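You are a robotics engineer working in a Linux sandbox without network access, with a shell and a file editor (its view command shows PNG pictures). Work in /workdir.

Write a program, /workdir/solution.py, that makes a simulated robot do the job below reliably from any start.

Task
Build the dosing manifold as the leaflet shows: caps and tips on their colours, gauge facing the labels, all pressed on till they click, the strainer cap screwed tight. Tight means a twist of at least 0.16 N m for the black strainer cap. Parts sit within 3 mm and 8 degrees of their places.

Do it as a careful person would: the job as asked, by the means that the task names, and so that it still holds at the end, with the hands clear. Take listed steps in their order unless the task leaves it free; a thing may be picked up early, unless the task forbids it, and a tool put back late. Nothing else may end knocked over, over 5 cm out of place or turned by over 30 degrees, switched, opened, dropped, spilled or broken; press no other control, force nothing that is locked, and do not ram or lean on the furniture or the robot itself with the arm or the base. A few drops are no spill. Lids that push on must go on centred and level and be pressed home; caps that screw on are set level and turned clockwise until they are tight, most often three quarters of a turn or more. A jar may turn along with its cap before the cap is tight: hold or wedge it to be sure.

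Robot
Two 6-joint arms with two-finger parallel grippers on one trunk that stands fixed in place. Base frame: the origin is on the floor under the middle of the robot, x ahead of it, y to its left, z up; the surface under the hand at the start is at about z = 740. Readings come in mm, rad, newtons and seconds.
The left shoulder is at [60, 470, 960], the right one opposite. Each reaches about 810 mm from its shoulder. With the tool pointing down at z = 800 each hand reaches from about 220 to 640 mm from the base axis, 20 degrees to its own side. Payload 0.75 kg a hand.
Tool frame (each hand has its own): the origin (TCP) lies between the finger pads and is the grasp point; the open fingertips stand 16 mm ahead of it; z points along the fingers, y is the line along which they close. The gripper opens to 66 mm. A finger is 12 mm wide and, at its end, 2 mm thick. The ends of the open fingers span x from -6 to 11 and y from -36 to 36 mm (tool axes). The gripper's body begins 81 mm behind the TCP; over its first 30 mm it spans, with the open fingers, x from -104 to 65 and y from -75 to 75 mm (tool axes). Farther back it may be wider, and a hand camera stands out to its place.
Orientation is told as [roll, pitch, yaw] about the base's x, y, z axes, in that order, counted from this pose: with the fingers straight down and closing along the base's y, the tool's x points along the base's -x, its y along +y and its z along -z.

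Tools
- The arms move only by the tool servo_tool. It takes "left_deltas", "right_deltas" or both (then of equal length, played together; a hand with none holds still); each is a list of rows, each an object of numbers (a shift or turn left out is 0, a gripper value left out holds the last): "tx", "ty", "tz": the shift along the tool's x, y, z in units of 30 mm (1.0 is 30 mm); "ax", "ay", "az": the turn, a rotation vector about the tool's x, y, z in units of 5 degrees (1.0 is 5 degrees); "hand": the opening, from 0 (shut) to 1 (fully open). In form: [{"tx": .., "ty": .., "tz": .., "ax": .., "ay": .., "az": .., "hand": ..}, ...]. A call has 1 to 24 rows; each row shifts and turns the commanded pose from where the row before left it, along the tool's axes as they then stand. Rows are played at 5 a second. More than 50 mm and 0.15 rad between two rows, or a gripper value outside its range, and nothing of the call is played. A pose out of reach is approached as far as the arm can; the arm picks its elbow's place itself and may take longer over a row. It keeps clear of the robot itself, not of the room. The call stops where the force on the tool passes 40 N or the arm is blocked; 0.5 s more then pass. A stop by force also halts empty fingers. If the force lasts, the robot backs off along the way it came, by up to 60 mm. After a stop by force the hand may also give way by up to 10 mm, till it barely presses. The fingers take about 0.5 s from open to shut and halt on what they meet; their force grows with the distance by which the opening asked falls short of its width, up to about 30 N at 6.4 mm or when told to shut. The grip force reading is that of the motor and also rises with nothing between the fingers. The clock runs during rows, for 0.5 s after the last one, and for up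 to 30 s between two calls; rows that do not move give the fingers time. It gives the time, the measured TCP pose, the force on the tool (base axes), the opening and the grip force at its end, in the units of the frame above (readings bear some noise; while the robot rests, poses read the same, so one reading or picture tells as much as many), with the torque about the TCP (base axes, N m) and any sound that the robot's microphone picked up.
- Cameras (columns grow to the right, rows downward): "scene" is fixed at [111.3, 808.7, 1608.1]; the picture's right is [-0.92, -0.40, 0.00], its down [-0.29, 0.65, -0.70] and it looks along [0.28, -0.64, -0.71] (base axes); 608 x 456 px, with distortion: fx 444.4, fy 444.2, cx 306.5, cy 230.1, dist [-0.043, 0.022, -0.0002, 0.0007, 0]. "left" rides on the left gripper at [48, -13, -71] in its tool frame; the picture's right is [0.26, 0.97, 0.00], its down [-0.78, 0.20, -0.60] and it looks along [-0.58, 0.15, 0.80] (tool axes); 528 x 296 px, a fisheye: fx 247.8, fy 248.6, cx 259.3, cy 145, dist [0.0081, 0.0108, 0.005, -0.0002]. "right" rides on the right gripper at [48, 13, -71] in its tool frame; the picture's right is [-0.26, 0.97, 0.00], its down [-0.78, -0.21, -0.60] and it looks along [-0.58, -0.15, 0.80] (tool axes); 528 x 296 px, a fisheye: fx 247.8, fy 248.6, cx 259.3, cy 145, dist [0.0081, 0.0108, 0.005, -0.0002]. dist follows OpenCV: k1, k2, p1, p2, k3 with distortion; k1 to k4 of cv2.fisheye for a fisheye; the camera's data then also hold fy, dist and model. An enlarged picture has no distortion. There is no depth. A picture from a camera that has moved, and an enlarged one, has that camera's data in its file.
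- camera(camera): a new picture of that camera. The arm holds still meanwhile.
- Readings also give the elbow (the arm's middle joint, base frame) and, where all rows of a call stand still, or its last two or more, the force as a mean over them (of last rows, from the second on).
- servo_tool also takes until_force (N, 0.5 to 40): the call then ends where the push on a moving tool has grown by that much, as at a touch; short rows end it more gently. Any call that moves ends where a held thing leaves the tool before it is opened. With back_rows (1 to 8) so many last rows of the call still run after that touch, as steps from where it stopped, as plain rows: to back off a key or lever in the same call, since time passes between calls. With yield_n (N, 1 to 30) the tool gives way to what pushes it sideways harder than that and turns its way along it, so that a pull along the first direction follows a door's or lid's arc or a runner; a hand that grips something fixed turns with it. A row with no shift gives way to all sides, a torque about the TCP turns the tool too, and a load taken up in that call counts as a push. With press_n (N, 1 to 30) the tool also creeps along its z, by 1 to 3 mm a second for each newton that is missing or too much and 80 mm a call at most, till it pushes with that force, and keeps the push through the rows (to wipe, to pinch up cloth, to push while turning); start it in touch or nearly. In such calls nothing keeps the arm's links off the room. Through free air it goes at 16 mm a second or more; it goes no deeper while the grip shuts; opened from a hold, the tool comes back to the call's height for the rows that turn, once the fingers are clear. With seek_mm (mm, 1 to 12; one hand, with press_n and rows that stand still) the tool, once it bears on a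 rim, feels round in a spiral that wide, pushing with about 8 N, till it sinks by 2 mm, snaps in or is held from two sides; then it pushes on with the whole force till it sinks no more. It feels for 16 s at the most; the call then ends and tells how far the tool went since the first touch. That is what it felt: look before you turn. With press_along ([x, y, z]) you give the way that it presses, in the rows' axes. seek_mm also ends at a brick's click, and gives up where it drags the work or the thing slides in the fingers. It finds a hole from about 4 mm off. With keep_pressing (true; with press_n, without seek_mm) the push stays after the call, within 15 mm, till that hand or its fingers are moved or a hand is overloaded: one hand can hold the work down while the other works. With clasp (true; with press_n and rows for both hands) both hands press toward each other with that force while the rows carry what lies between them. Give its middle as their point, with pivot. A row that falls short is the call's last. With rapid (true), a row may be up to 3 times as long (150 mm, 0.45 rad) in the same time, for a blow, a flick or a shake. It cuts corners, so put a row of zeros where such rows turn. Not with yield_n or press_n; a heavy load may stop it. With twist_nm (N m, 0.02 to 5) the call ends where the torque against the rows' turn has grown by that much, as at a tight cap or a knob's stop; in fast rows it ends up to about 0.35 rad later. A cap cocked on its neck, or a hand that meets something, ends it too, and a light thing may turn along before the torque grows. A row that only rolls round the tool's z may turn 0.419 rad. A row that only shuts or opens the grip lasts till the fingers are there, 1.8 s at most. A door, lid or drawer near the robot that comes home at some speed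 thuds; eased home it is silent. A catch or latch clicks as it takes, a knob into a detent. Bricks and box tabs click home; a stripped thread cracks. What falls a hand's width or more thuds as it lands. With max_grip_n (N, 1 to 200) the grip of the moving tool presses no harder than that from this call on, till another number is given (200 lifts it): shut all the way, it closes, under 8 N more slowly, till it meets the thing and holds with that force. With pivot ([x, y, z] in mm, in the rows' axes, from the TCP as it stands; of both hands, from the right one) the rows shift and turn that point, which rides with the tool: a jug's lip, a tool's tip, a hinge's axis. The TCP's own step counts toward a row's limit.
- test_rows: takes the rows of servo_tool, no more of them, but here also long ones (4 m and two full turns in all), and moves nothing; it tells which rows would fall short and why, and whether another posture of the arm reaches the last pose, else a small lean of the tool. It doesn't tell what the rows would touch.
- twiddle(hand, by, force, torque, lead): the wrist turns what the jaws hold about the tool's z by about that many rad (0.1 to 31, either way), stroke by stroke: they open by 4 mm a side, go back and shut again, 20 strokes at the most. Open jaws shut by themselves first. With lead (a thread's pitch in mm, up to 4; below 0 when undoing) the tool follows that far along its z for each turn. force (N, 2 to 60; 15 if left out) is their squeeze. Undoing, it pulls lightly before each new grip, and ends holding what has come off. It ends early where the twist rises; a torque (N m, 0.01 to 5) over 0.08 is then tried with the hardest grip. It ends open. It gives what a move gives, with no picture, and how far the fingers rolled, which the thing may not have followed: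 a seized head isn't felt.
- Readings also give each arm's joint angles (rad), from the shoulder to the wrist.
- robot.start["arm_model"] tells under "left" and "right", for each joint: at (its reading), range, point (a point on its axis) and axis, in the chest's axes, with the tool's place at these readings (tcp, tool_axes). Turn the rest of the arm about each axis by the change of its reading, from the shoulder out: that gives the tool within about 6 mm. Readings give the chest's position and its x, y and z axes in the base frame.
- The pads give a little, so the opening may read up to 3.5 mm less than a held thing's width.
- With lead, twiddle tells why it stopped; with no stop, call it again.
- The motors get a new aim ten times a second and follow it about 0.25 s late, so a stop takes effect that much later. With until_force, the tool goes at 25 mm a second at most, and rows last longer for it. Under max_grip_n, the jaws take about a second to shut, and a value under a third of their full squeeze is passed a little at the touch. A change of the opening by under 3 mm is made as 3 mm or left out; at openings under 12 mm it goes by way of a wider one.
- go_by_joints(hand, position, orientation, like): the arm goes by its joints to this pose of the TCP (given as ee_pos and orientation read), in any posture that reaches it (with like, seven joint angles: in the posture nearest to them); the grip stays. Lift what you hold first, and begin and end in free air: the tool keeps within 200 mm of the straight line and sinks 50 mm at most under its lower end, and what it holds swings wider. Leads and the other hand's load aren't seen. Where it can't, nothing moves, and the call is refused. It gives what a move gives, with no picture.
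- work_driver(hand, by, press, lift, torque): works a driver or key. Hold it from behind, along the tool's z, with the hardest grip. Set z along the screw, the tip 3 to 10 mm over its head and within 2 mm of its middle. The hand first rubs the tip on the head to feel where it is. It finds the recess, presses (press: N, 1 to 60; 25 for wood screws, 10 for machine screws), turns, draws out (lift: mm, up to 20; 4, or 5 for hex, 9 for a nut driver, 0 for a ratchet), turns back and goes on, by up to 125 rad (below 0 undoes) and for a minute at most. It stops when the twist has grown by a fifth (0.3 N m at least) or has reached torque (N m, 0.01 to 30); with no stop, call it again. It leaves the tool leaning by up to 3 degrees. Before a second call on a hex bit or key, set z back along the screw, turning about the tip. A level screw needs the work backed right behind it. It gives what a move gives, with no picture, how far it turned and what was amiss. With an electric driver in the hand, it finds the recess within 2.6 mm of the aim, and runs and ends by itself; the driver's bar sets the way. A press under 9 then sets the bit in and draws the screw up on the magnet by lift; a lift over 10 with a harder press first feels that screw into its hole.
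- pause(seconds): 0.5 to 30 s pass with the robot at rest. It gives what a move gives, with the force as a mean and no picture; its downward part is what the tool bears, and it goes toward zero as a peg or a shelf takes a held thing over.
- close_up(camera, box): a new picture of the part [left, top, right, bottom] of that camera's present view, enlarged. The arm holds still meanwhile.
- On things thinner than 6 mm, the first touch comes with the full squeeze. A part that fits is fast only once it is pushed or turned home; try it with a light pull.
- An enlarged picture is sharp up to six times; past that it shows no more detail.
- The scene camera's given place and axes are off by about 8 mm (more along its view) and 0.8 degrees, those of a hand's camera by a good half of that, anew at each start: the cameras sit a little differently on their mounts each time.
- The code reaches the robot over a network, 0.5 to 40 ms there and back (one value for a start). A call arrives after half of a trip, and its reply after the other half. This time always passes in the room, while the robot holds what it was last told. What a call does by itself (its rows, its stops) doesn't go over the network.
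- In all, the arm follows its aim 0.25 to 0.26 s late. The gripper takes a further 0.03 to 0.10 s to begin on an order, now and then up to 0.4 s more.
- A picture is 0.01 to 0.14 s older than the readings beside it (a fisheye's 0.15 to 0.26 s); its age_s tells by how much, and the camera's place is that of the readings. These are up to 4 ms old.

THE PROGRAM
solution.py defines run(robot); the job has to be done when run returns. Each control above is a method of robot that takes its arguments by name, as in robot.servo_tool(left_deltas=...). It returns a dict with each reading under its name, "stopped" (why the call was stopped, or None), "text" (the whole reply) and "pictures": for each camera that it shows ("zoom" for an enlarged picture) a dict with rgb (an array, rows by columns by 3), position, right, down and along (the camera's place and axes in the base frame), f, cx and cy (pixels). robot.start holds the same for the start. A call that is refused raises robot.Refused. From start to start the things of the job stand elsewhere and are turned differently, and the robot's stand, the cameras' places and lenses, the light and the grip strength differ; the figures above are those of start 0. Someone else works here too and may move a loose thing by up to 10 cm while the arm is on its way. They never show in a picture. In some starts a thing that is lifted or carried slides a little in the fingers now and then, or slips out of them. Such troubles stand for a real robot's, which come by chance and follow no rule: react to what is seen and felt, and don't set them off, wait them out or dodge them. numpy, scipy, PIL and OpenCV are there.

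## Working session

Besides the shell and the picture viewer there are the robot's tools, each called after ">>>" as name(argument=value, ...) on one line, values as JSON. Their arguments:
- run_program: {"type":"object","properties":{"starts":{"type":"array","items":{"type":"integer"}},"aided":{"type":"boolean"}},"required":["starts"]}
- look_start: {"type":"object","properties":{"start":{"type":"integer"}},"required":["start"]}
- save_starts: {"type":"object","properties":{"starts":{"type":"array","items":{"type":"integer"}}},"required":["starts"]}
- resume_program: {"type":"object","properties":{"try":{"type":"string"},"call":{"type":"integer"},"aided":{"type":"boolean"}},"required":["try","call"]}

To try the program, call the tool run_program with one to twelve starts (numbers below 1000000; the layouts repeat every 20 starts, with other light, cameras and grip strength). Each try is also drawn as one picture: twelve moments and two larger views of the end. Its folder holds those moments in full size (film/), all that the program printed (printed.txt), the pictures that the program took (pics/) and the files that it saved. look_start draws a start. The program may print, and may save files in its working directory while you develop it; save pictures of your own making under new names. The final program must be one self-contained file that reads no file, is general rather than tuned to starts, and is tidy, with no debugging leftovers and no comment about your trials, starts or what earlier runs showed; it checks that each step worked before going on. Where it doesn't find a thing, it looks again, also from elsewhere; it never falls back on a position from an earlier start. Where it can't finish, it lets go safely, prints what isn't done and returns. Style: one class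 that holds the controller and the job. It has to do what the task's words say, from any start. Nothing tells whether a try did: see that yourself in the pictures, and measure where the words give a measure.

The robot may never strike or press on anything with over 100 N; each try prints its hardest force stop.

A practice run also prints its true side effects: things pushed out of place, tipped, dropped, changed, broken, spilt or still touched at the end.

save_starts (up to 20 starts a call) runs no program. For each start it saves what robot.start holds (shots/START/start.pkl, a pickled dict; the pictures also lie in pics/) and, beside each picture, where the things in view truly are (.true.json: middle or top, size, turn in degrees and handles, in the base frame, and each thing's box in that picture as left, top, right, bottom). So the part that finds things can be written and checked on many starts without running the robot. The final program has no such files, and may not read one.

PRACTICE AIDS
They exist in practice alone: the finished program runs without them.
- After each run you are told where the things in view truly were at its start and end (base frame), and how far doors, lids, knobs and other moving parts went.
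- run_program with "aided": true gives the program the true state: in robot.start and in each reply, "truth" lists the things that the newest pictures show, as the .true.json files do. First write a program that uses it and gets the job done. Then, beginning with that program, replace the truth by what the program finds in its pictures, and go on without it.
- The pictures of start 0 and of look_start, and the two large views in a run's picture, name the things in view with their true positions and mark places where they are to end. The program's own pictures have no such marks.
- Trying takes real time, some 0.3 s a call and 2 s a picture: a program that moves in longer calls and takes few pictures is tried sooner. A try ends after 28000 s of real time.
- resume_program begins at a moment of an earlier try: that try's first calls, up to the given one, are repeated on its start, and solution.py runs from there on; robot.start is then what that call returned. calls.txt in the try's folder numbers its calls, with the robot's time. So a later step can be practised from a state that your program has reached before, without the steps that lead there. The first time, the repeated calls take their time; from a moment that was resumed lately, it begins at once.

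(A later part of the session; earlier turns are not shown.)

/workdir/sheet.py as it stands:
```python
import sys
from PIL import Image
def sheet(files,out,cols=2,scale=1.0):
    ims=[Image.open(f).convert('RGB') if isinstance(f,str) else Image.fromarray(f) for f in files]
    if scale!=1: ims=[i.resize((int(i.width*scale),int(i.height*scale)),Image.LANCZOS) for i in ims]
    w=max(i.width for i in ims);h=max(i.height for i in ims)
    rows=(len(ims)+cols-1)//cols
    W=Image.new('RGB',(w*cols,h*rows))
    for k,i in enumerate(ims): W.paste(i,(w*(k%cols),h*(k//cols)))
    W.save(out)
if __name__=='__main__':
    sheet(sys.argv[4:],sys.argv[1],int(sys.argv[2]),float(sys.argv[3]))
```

View /tmp/a.png

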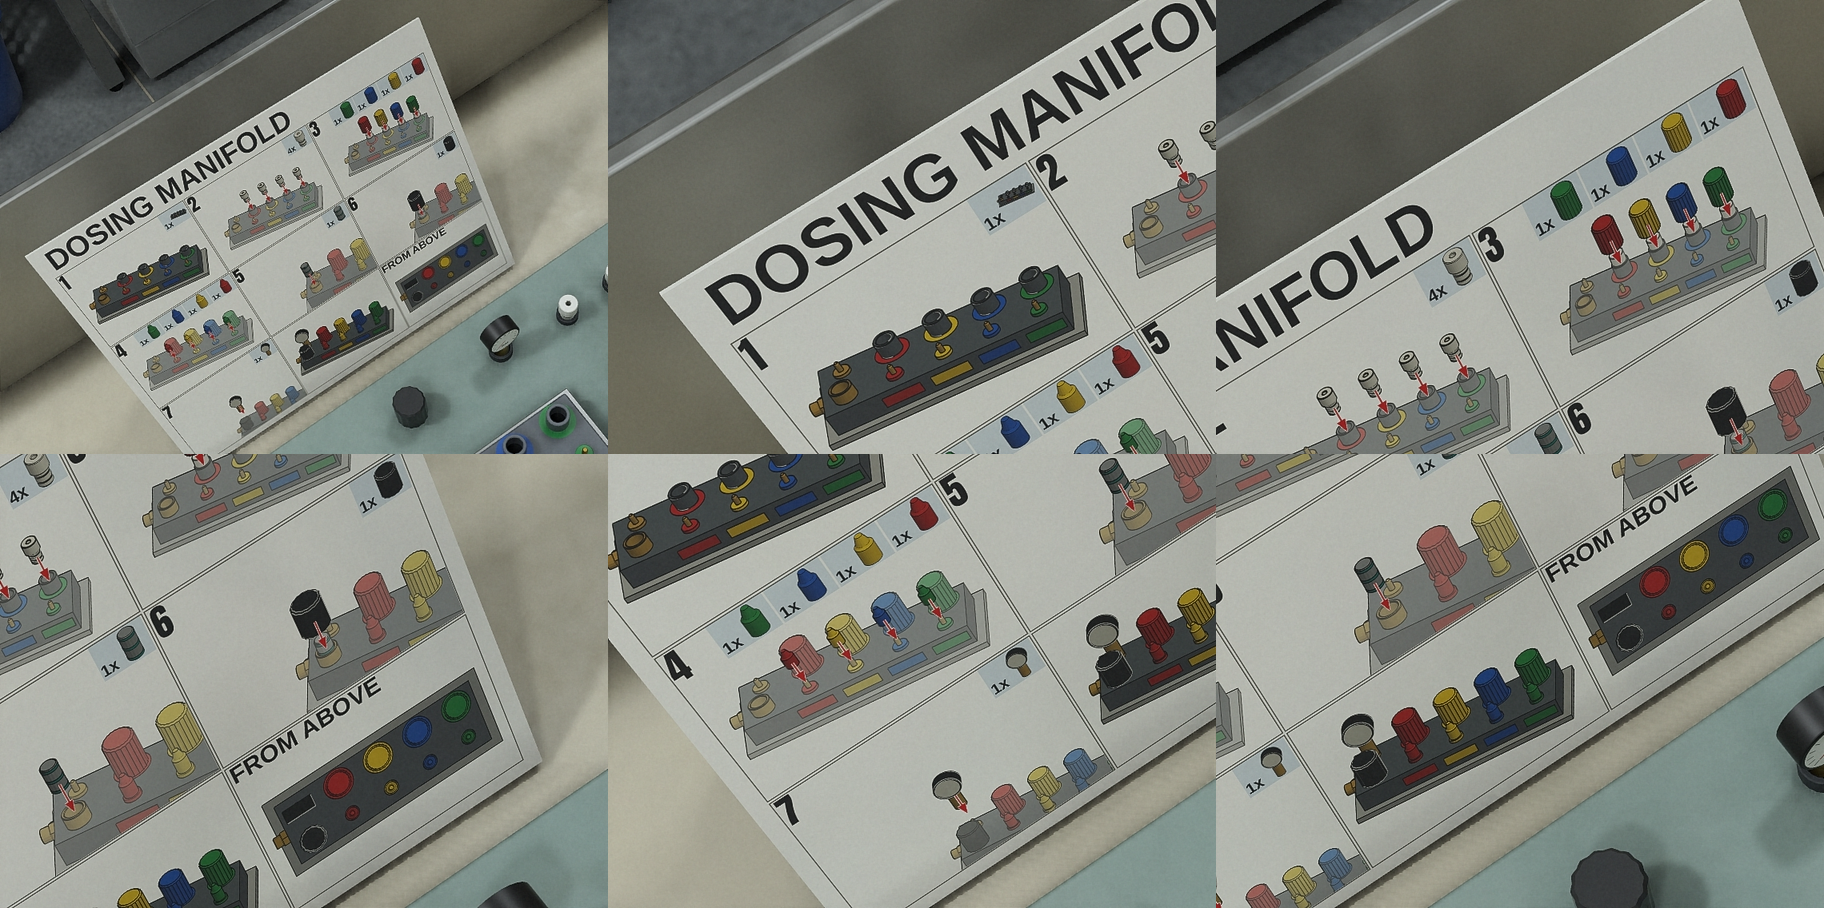

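View /workdir/runs/005_start5/film.png

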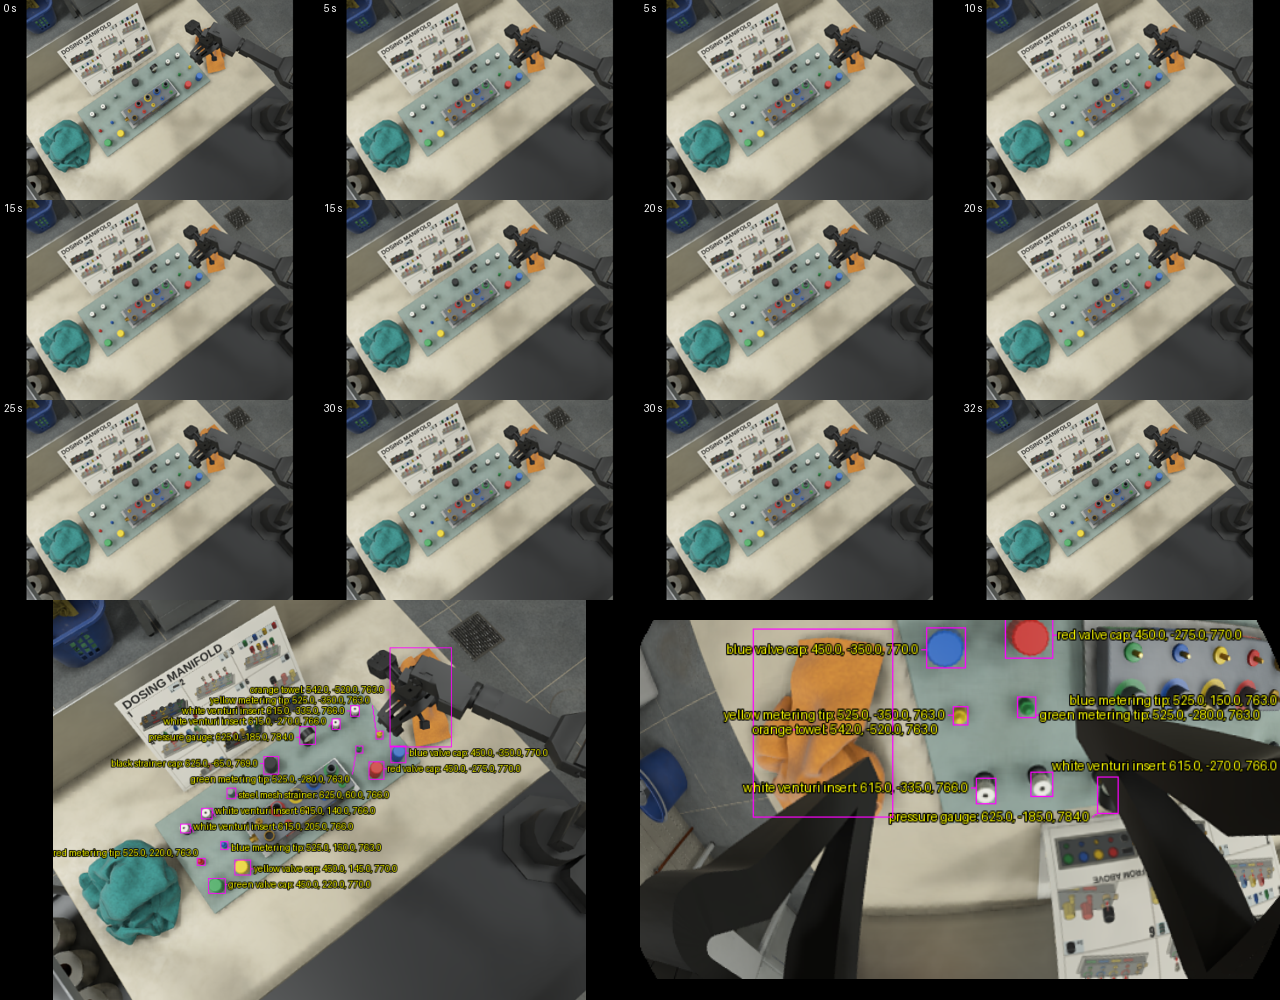

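```bash
mkdir -p /workdir/dev; cd /workdir/dev; cat > lib0.py <<'EOF'
import numpy as np, time, pickle
from scipy.spatial.transform import Rotation as Rot
R0 = np.diag([-1., 1., -1.])
SH = {'left': np.array([60., 470., 960.]), 'right': np.array([60., -470., 960.])}
def rv(v): return Rot.from_rotvec(v).as_matrix()
def lg(R): return Rot.from_matrix(R).as_rotvec()
def T_of(R, p):
    T = np.eye(4); T[:3, :3] = R; T[:3, 3] = p; return T
def read_pose(r, h):
    return T_of(Rot.from_euler('xyz', r[h + '_orientation']).as_matrix() @ R0, r[h + '_ee_pos'])
def read_q(r, h):
    q = np.array(r[h + '_joint angles'], float)[[0, 1, 3, 4, 5, 6]]
    return q * ([-1, 1, 1, -1, 1, -1] if h == 'left' else 1)
def fk(q, h, jac=False):
    R = np.eye(3); p = SH[h].copy(); ax = []; pt = []
    steps = [((0,0,1),(0,0,0)), ((0,1,0),(60,0,300)), ((0,1,0),(0,0,200)), ((0,0,1),(0,0,100)), ((0,1,0),(0,0,0)), ((0,0,1),(0,0,199.8))]
    for a, (axis, link) in zip(q, steps):
        ax.append(R @ axis); pt.append(p)
        R = R @ rv(np.array(axis) * a); p = p + R @ link
    T = T_of(R, p)
    if not jac: return T
    J = np.array([np.r_[np.cross(a, p - c), a] for a, c in zip(ax, pt)]).T
    return T, J
def ik(T, h, q):
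    q = np.array(q, float)
    for _ in range(50):
        F, J = fk(q, h, True)
        e = np.r_[T[:3, 3] - F[:3, 3], lg(T[:3, :3] @ F[:3, :3].T)]
        W = np.array([1,1,1,200,200,200.])
        if np.abs(e * W).max() < 1e-4: break
        A = J * W[:, None]
        d = np.linalg.solve(A.T @ A + 4 * np.eye(6), A.T @ (e * W))
        q += d * min(1, .3 / np.abs(d).max())
    return q
def pose(p, heading=0., tilt=0.):
    """tilt (deg) leans the fingers forward along heading (deg)."""
    return T_of(rv([0, 0, np.radians(heading)]) @ rv([0, -np.radians(tilt), 0]) @ R0, p)
def radial(h, p):
    d = np.array(p[:2]) - SH[h][:2]; return np.degrees(np.arctan2(d[1], d[0]))
class Dev:
    def __init__(s, robot):
        s.robot = robot; s.r = robot.start; s.log = []
        s.cmd = {h: read_pose(s.r, h) for h in SH}
    def rows(s, h, Ts, step=40., turn=.12):
        out = []; A = s.cmd[h]
        for T in Ts:
            w = lg(A[:3, :3].T @ T[:3, :3]); d = T[:3, 3] - A[:3, 3]
            n = max(1, int(np.ceil(max(np.linalg.norm(d) / step, np.linalg.norm(w) / turn))))
            R = A[:3, :3]
            for i in range(n):
                t = R.T @ d / n / 30; a = np.degrees(w / n) / 5
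                out.append(dict(tx=t[0], ty=t[1], tz=t[2], ax=a[0], ay=a[1], az=a[2]))
                R = R @ rv(w / n)
            A = T
        s.cmd[h] = A.copy()
        return [{k: float(v) for k, v in r.items()} for r in out]
    def go(s, h, *Ts, hand=None, step=40., wait=0, **k):
        rows = s.rows(h, Ts, step) + [{}] * wait
        if hand is not None: rows[0]['hand'] = hand
        for i in range(0, len(rows), 24):
            s.r = s.robot.servo_tool(**{h + '_deltas': rows[i:i + 24]}, **k)
            if s.r['stopped']: print('STOPPED', s.r['stopped']); break
        s.log.append(('move', h, s.cmd[h].copy(), {k: v for k, v in s.r.items()}))
        return s.r
    def pic(s, cam):
        p = s.robot.camera(camera=cam)['pictures'][cam]; s.log.append(('pic', cam, p, s.r)); return p
    def zoom(s, cam, box):
        p = s.robot.close_up(camera=cam, box=[int(b) for b in box])['pictures']['zoom']; s.log.append(('zoom', cam, p, s.r)); return p
    def save(s):
        pickle.dump((s.robot.start, s.log), open('log.pkl', 'wb'))
def project(p, X):
    X = np.atleast_2d(X) - p['position']
    x, y, z = X @ p['right'], X @ p['down'], X @ p['along']
    r = np.hypot(x, y) + 1e-12
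    if p.get('model') == 'fisheye':
        t = np.arctan2(r, z); k = p['dist']; d = t * (1 + k[0]*t**2 + k[1]*t**4 + k[2]*t**6 + k[3]*t**8) / r
        u, v = x * d, y * d
    elif p.get('model') == 'radial':
        k = p['dist']; u, v = x / z, y / z; q = u*u + v*v; d = 1 + k[0]*q + k[1]*q*q + k[4]*q**3
        u, v = u*d + 2*k[2]*u*v + k[3]*(q + 2*u*u), v*d + k[2]*(q + 2*v*v) + 2*k[3]*u*v
    else: u, v = x / z, y / z
    return np.c_[p['f'] * u + p['cx'], p.get('fy', p['f']) * v + p['cy']]
EOF
cat > mk.sh <<'EOF'
#!/bin/sh
cd /workdir/dev; cat "$@" > ../solution.py
EOF
chmod +x mk.sh
cat > e1.py <<'EOF'
def run(robot):
    d = Dev(robot)
    for h in SH:
        print(h, np.round(fk(read_q(d.r, h), h) - read_pose(d.r, h), 3))
    def scene_zoom(P, half):
        u, v = project(robot.start['pictures']['scene'], P)[0]
        d.zoom('scene', [max(0,u - half*4/3), max(0,v - half), min(608,u + half*4/3), min(456,v + half)])
    h = 'right'
    for P, tilt in [([450,-200,950], 0), ([470,-150,900], 0), ([490,-120,870], 15), ([510,-62,860], 20), ([510,-5,860], 30), ([480,50,860], 35), ([510,-180,860], 10)]:
        r = d.go(h, pose(P, radial(h, P), tilt), wait=2)
        print(P, r[h+'_ee_pos'], r[h+'_orientation'], r[h+'_joint angles'], r[h+'_contact_force'])
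        d.pic(h); d.zoom(h, [160, 20, 420, 280])
    scene_zoom(np.array([490,-190,930.]), 90)
    d.go(h, pose([510,-180,900], 0, 10), hand=0., wait=3); d.pic(h); d.zoom(h, [160, 20, 420, 280])
    d.go(h, pose([400,-250,950], 0, 0), hand=1.)
    h = 'left'
    d.go(h, pose([400, 450, 1080], 0, 0), pose([400, 200, 1000], 0, 0))
    for P, tilt in [([450,50,900], 0), ([470,50,870], 0), ([510,-5,860], 30), ([510,-62,860], 40)]:
        r = d.go(h, pose(P, radial(h, P), tilt), wait=2)
        print(P, r[h+'_ee_pos'], r[h+'_orientation'], r[h+'_joint angles'], r[h+'_contact_force'])
        d.pic(h); d.zoom(h, [120, 20, 380, 280])
    scene_zoom(np.array([470,-20,930.]), 90)
    d.save()
EOF
./mk.sh lib0.py e1.py
```

```text
(no output)
```

>>> run_program(starts=[0])

```text
start 0: the program ran to its end; ended at 22 s after 40 calls; force stops 5, the hardest at 58 N; side effects: none; picture: runs/006_start0/film.png
truly, at the start (base frame, mm): white venturi insert middle [615.0, 205.0, 766.0], turned -90.0 degrees; white venturi insert middle [615.0, 140.0, 766.0], turned -90.0 degrees; white venturi insert middle [615.0, -270.0, 766.0], turned -90.0 degrees; white venturi insert middle [615.0, -335.0, 766.0], turned -90.0 degrees; steel mesh strainer middle [625.0, 60.0, 766.0], turned -90.0 degrees; red valve cap middle [450.0, -275.0, 770.0], turned -90.0 degrees; red metering tip middle [525.0, 220.0, 763.0], turned -90.0 degrees; yellow valve cap middle [450.0, 145.0, 770.0], turned -90.0 degrees; yellow metering tip middle [525.0, -350.0, 763.0], turned -90.0 degrees; blue valve cap middle [450.0, -350.0, 770.0], turned -90.0 degrees; blue metering tip middle [525.0, 150.0, 763.0], turned -90.0 degrees; green valve cap middle [450.0, 220.0,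 770.0], turned -90.0 degrees; green metering tip middle [525.0, -280.0, 763.0], turned -90.0 degrees; black strainer cap middle [625.0, -65.0, 769.0], turned -90.0 degrees; pressure gauge middle [625.0, -185.0, 784.0], turned -90.0 degrees; orange towel middle [542.0, -520.0, 763.0], its own corners [[518.0, -564.0, 743.0], [651.0, -635.0, 751.0], [655.0, -569.0, 765.0], [405.0, -508.0, 743.0]], 26% lying open
truly, at the end (base frame, mm): white venturi insert middle [615.0, 205.0, 766.0], turned -90.0 degrees; white venturi insert middle [615.0, 140.0, 766.0], turned -90.0 degrees; white venturi insert middle [615.0, -270.0, 766.0], turned -90.0 degrees; white venturi insert middle [615.0, -335.0, 766.0], turned -90.0 degrees; steel mesh strainer middle [625.0, 60.0, 766.0], turned -90.0 degrees; red valve cap middle [450.0, -275.0, 770.0], turned -90.0 degrees; yellow valve cap middle [450.0, 145.0, 770.0], turned -90.0 degrees; yellow metering tip middle [525.0, -350.0, 763.0], turned -90.0 degrees; blue valve cap middle [450.0, -350.0, 770.0], turned -90.0 degrees; blue metering tip middle [525.0, 150.0, 763.0], turned -90.0 degrees; green metering tip middle [525.0, -280.0, 763.0], turned -90.0 degrees; black strainer cap middle [625.0, -65.0, 769.0], turned -90.0 degrees; pressure gauge middle [625.0, -185.0, 784.0], turned -90.0 degrees; manifold block middle [490.0, -62.0, 780.0], turned -90.0 degrees; dosing manifold kit board middle [540.0, -65.0, 751.0], turned -90.0 degrees; orange towel middle [542.0, -520.0, 763.0], its own corners [[518.0, -564.0, 743.0], [651.0, -635.0, 751.0], [655.0, -569.0, 765.0], [405.0, -508.0, 743.0]], 26% lying open
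]
 [ 0.002  0.     0.001  0.388]
 [-0.001  0.001 -0.     0.097]
 [ 0.     0.     0.     0.   ]]
right [[ 0.    -0.001 -0.002 -0.082]
 [-0.001  0.     0.001  0.494]
 [ 0.002  0.001  0.     0.036]
 [ 0.     0.     0.     0.   ]]
[450, -200, 950] [447.6, -201.2, 953.2] [-0.005, 0.005, 0.604] [0.609, 0.426, 0.0, 1.332, -0.005, 1.391, 0.005] [-12.2, -8.4, -0.8]
[470, -150, 900] [465.7, -152.9, 902.0] [-0.002, 0.007, 0.662] [0.663, 0.625, 0.0, 1.171, -0.002, 1.353, 0.002] [-12.0, -10.1, -0.5]
[490, -120, 870] [488.6, -120.8, 866.1] [-0.005, -0.248, 0.681] [0.686, 0.627, 0.0, 1.314, -0.007, 0.953, 0.009] [9.3, 7.5, -0.1]
[510, -62, 860] [504.3, -64.0, 860.2] [-0.005, -0.342, 0.742] [0.744, 0.752, 0.0, 1.122, -0.007, 0.925, 0.005] [-12.5, -11.4, 0.5]
[510, -5, 860] [504.7, -6.3, 859.6] [-0.007, -0.511, 0.808] [0.808, 0.812, 0.0, 1.063, -0.01, 0.757, 0.007] [-12.1, -13.3, 2.1]
[480, 50, 860] [475.2, 48.0, 859.3] [-0.009, -0.596, 0.9] [0.897, 0.852, 0.0, 1.019, -0.012, 0.675, 0.007] [-12.8, -15.7, 2.3]
[510, -180, 860] [511.0, -179.9, 850.1] [-0.002, -0.157, 0.572] [0.572, 0.648, 0.0, 1.319, -0.002, 1.018, 0.0] [15.9, 9.5, -4.2]
STOPPED stopped in row 4 (left hand): the force on the tool passed its limit at 40 N (the readings are from after the stop); the commanded pose is now the measured one
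STOPPED stopped in row 4 (left hand): the force on the tool passed its limit at 46 N (the readings are from after the stop); the commanded pose is now the measured one
[450, 50, 900] [359.9, 646.4, 1053.3] [0.112, -0.014, 0.073] [-0.476, -0.077, 0.0, 1.688, -0.098, 1.477, -0.398] [-6.2, -4.1, -4.4]
STOPPED stopped in row 3 (left hand): the force on the tool passed its limit at 41 N (the readings are from after the stop); the commanded pose is now the measured one
[470, 50, 870] [365.6, 654.4, 1043.3] [0.11, -0.016, 0.082] [-0.49, -0.047, 0.0, 1.686, -0.096, 1.443, -0.398] [-3.6, -2.9, -0.7]
STOPPED stopped in row 7 (left hand): the force on the tool passed its limit at 40 N (the readings are from after the stop); the commanded pose is now the measured one
[510, -5, 860] [418.2, 658.4, 1052.2] [0.145, -0.49, 0.032] [-0.532, -0.159, 0.0, 1.859, 0.12, 0.944, -0.513] [-6.1, -3.9, -4.1]
STOPPED stopped in row 4 (left hand): the force on the tool passed its limit at 58 N (the readings are from after the stop); the commanded pose is now the measured one
[510, -62, 860] [430.0, 661.4, 1058.7] [0.168, -0.618, 0.056] [-0.532, -0.188, 0.0, 1.915, 0.159, 0.792, -0.499] [-8.4, -4.5, -4.3]
```

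```bash
cd /workdir; R=$(ls -d runs/* | tail -1); ls $R/pics | grep png | tr '\n' ' '; python3 sheet.py /tmp/a.png 3 1.2 $(ls $R/pics/*right.png $R/pics/*left.png | grep -v 000_); python3 sheet.py /tmp/b.png 4 0.9 $R/pics/*zoom.png
```

```text
000_left.png 000_right.png 000_scene.png 002_right.png 003_zoom.png 005_right.png 006_zoom.png 009_right.png 010_zoom.png 012_right.png 013_zoom.png 015_right.png 016_zoom.png 018_right.png 019_zoom.png 022_right.png 023_zoom.png 024_zoom.png 026_right.png 027_zoom.png 032_left.png 033_zoom.png 035_left.png 036_zoom.png 038_left.png 039_zoom.png 041_left.png 042_zoom.png 043_zoom.png 
```

View /tmp/a.png

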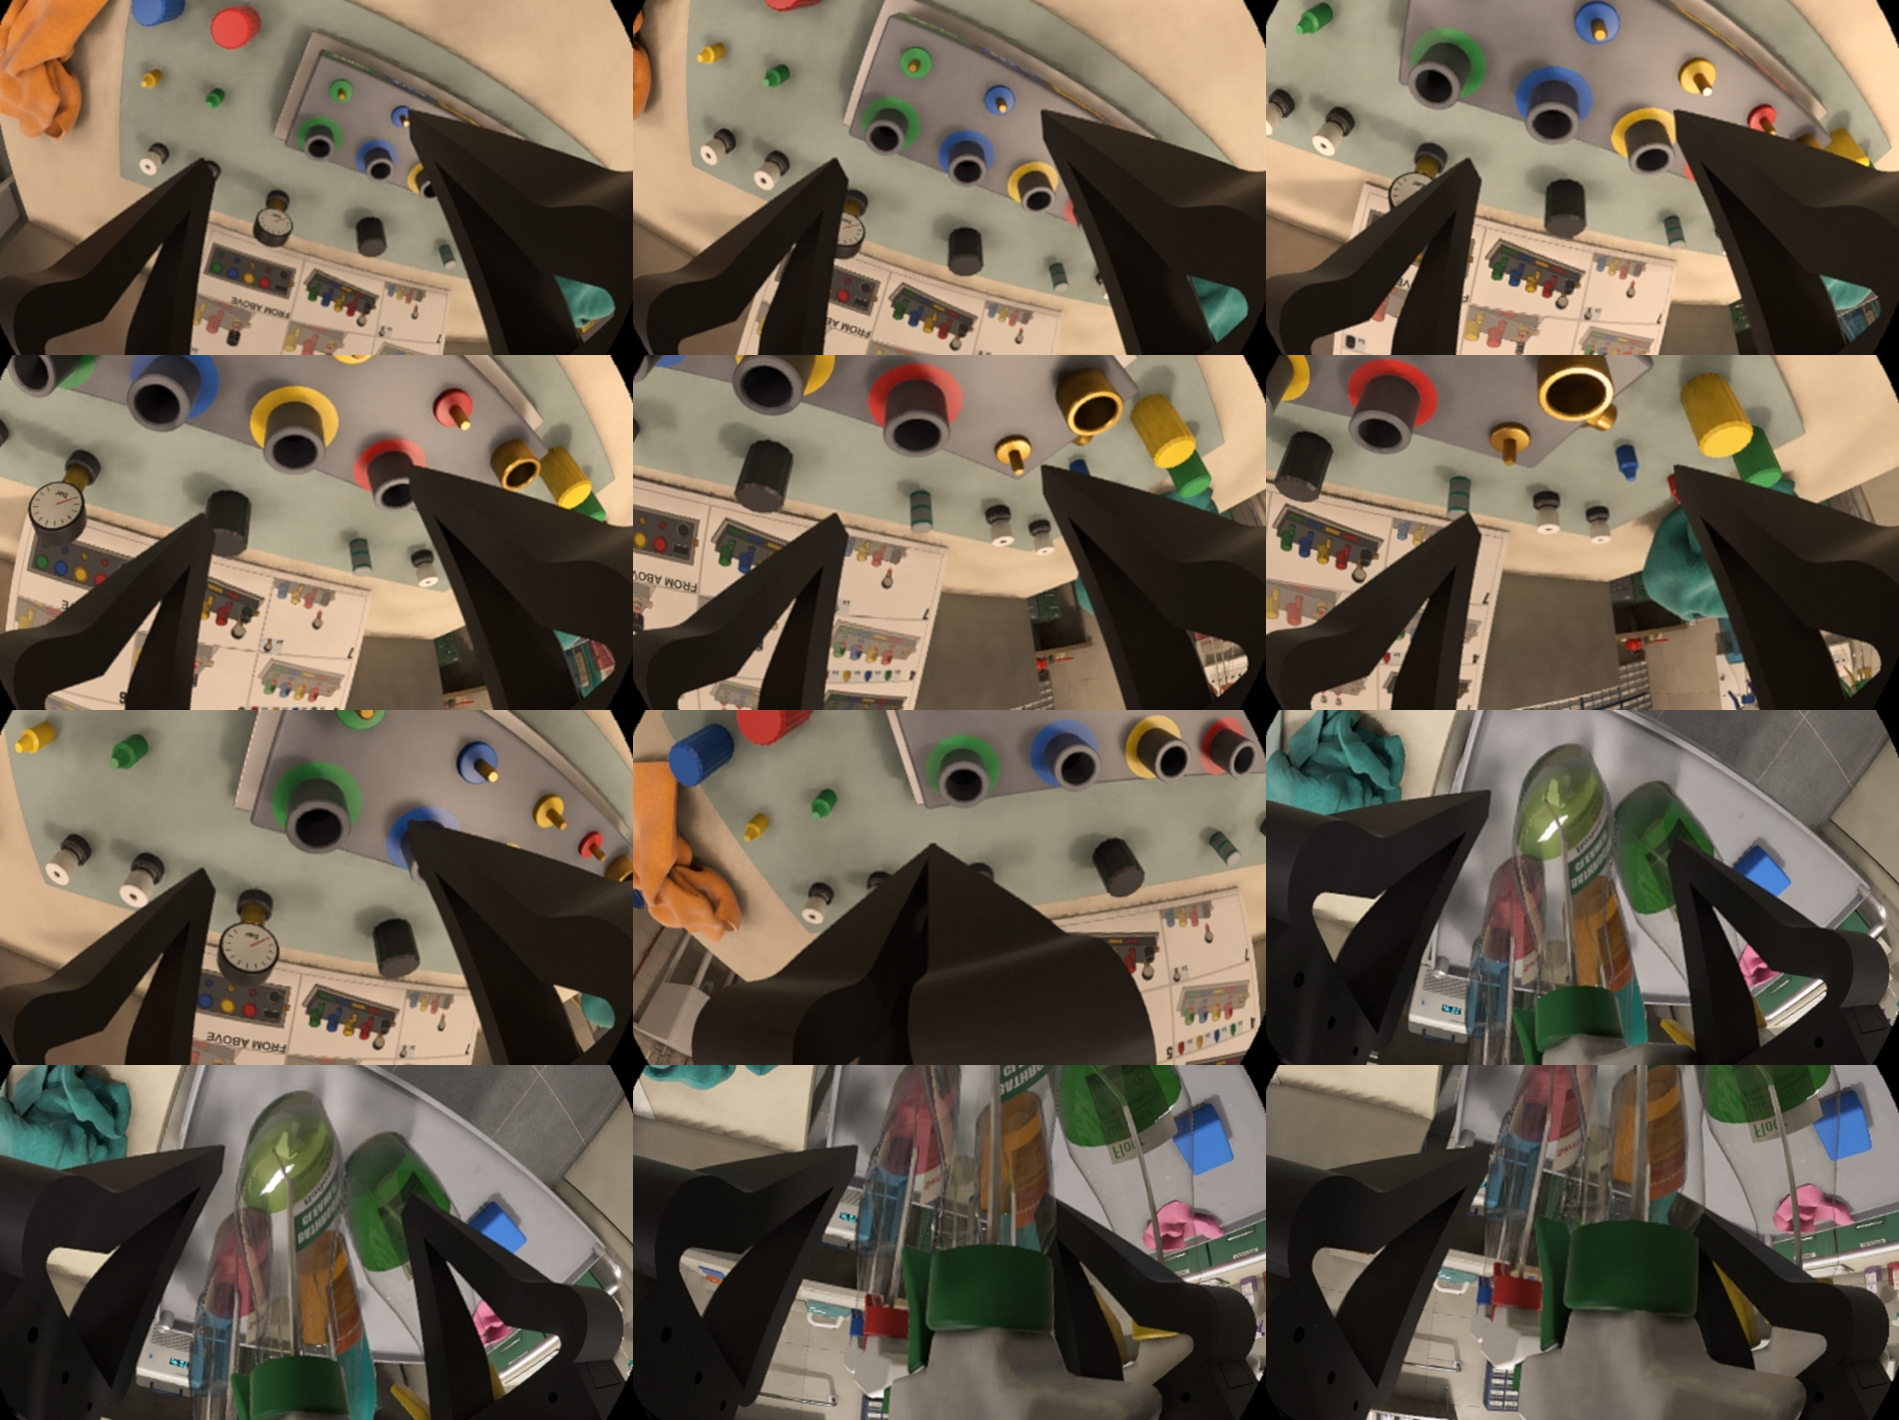

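View /tmp/b.png

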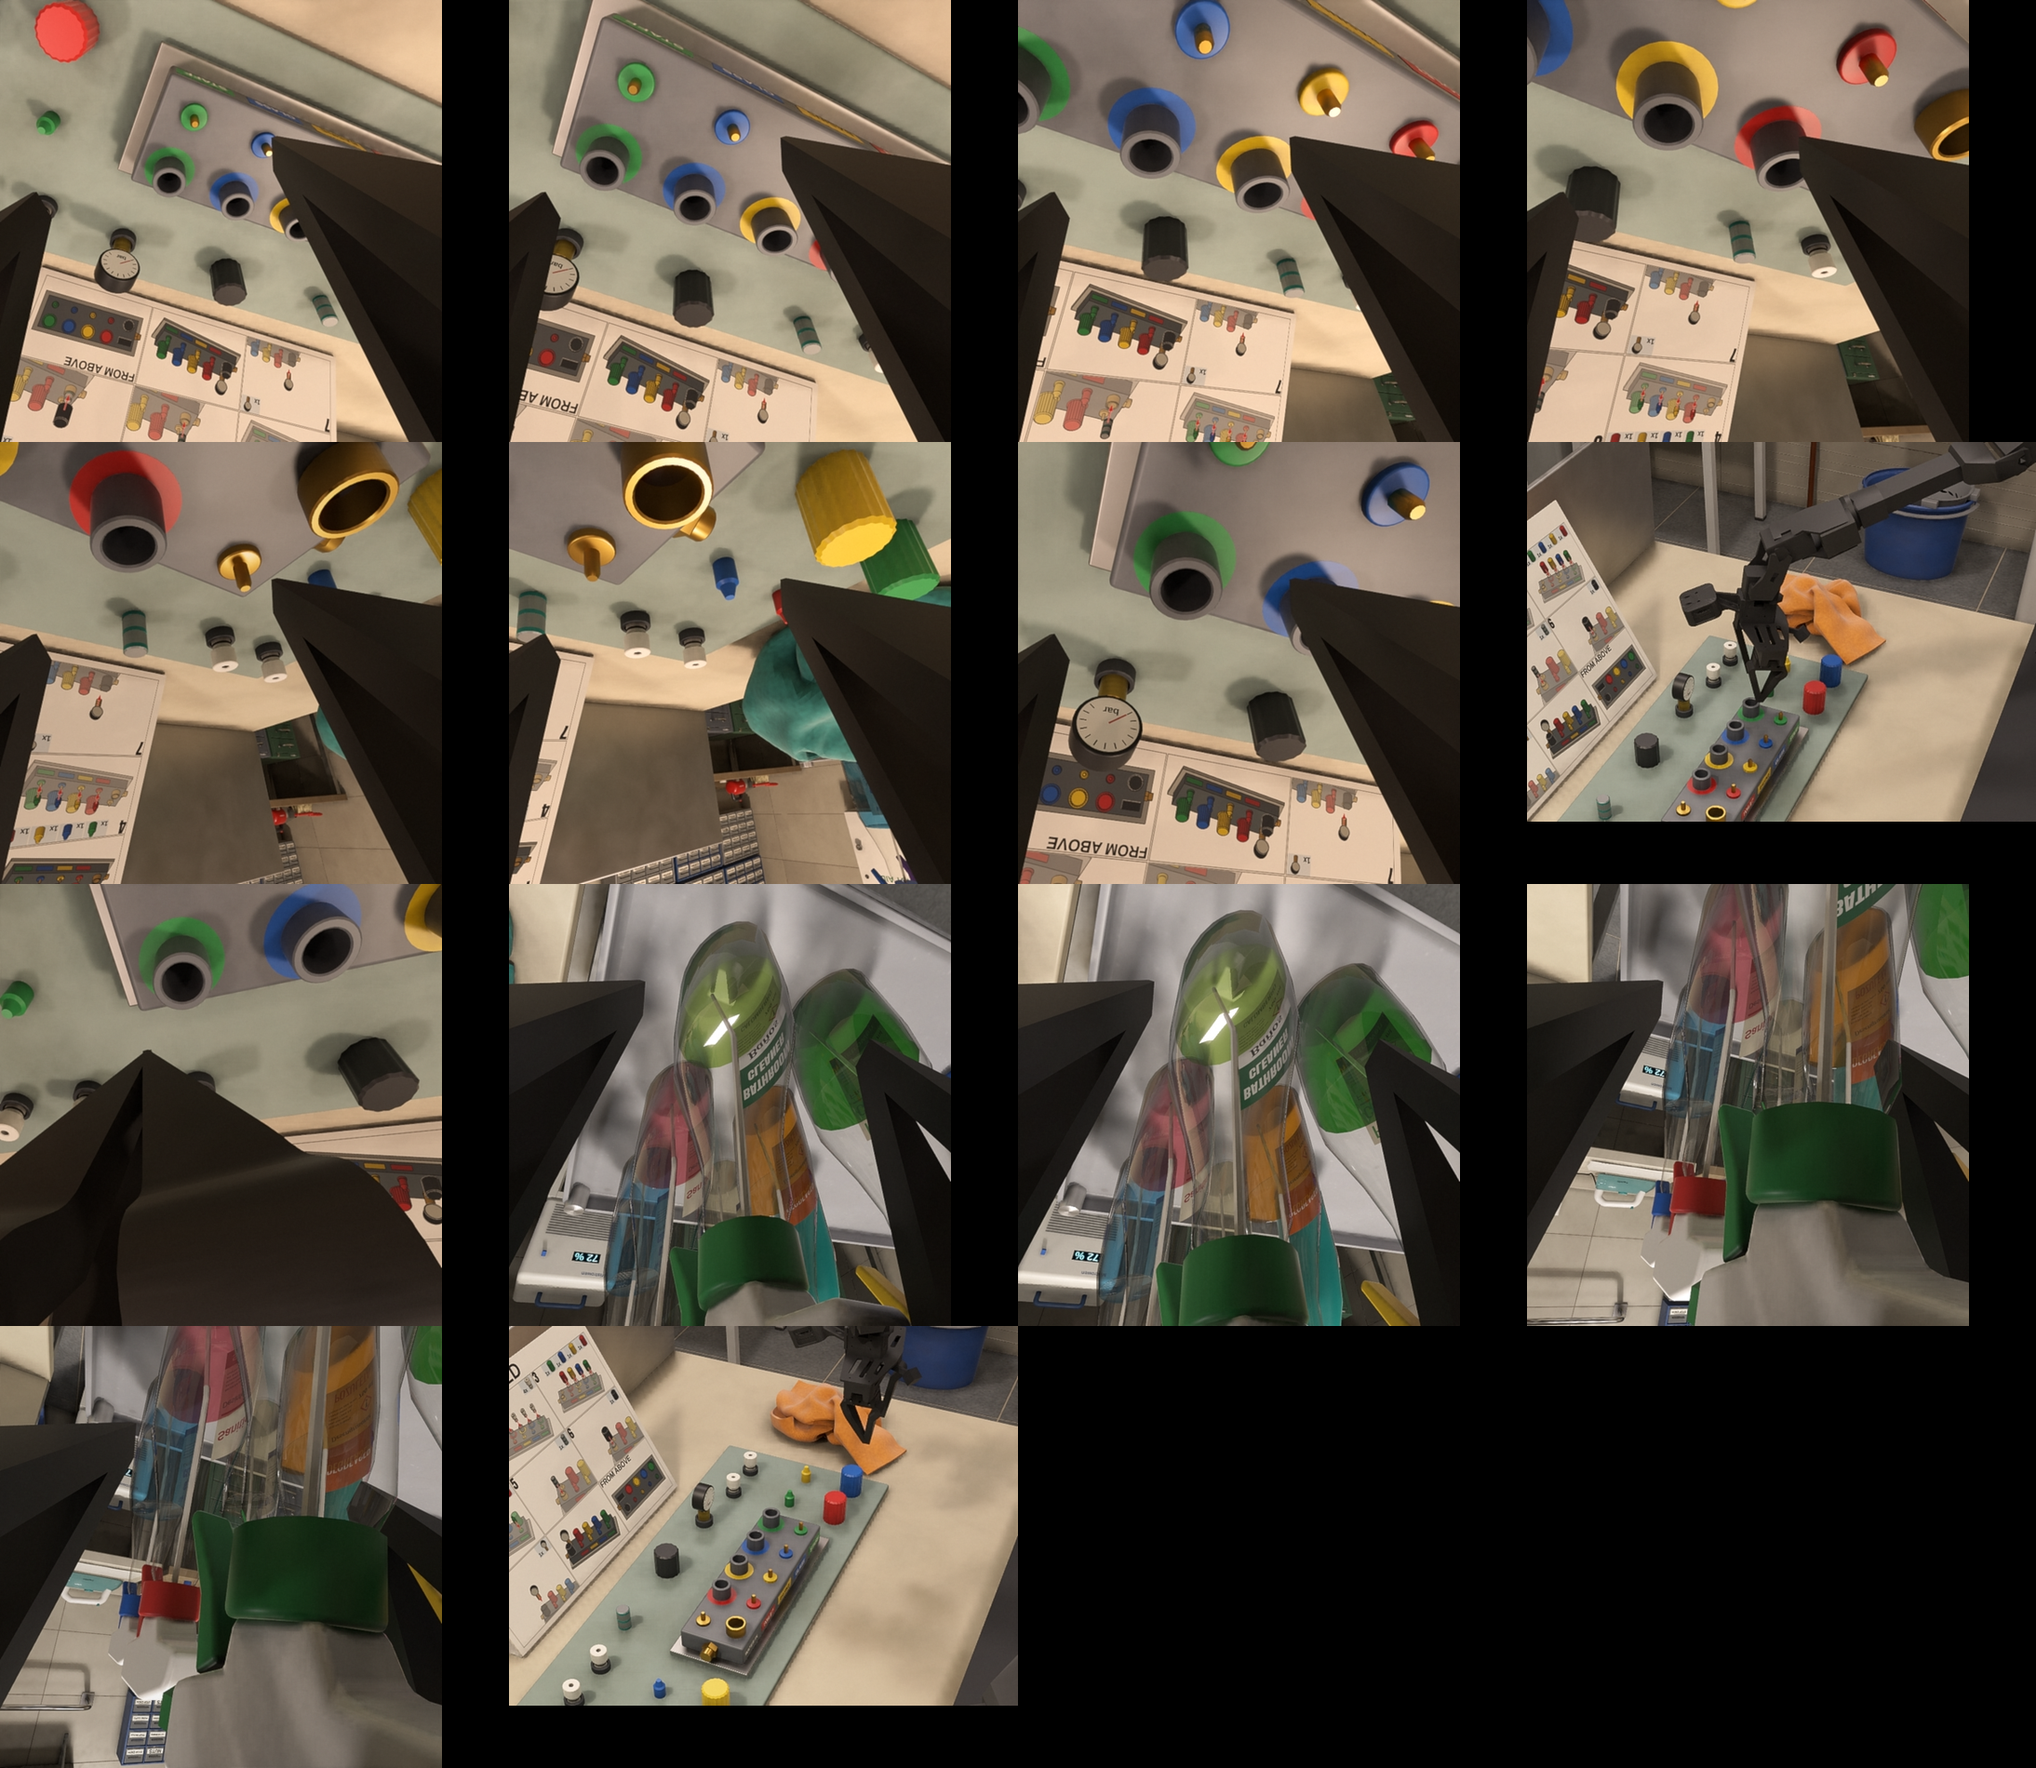

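```bash
cd /workdir/dev; cat > util.py <<'EOF'
import json, numpy as np, cv2, pickle
from PIL import Image
from lib0 import *
def load(path):
    p = json.load(open(path.replace('.png', '.json')))
    p = {k: (np.array(v) if isinstance(v, list) else v) for k, v in p.items()}
    p['rgb'] = np.array(Image.open(path).convert('RGB')); return p
def back(p, u, v, z):
    d = p['along'] + (u - p['cx']) / p['f'] * p['right'] + (v - p['cy']) / p['f'] * p['down']
    return p['position'] + d * (z - p['position'][2]) / d[2]
EOF
python3 -c "
from util import *
p=load('../runs/004_start5/pics/007_zoom.png')
for n,(u,v,z) in dict(blackcap=(182,56,788),strainer=(9,182,782),redring=(214,257,794),yel=(292,202,794),blu=(369,146,794),grn=(445,92,794),redtop=(211,246,810),grntop=(446,79,810),rb=(260,319,796),yb=(339,261,796),bb=(417,205,796),gb=(493,151,796),gs=(133,313,796),port=(179,372,806),c1=(59,322,753),c2=(461,36,753),c3=(570,172,753),b1=(79,314,794),b2=(460,43,794),b3=(548,159,794),b4=(171,438,794)).items(): print(n,back(p,u,v,z).round(1))
"
cd /workdir; python3 sheet.py /tmp/a.png 2 1.8 runs/006_start0/pics/01[36]_zoom.png runs/006_start0/pics/02[34]_zoom.png
```

```text
blackcap [630.1 -61.1 788. ]
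strainer [628.6  65.6 782. ]
redring [515.8  -4.6 794. ]
yel [515.7 -60.2 794. ]
blu [ 516.5 -116.6  794. ]
grn [ 516.6 -172.6  794. ]
redtop [518.   -5.8 810. ]
grntop [ 518.5 -174.3  810. ]
rb [469.6  -4.5 796. ]
yb [470.3 -61.1 796. ]
bb [ 470.3 -117.4  796. ]
gb [ 470.1 -172.9  796. ]
gs [515.9  52.  796. ]
port [469.8  50.7 806. ]
c1 [548.8  89.8 753. ]
c2 [ 550.5 -211.4  753. ]
c3 [ 440.9 -211.8  753. ]
b1 [534.5  77.3 794. ]
b2 [ 535.9 -198.2  794. ]
b3 [ 447.4 -196.3  794. ]
b4 [444.   75.8 794. ]
```

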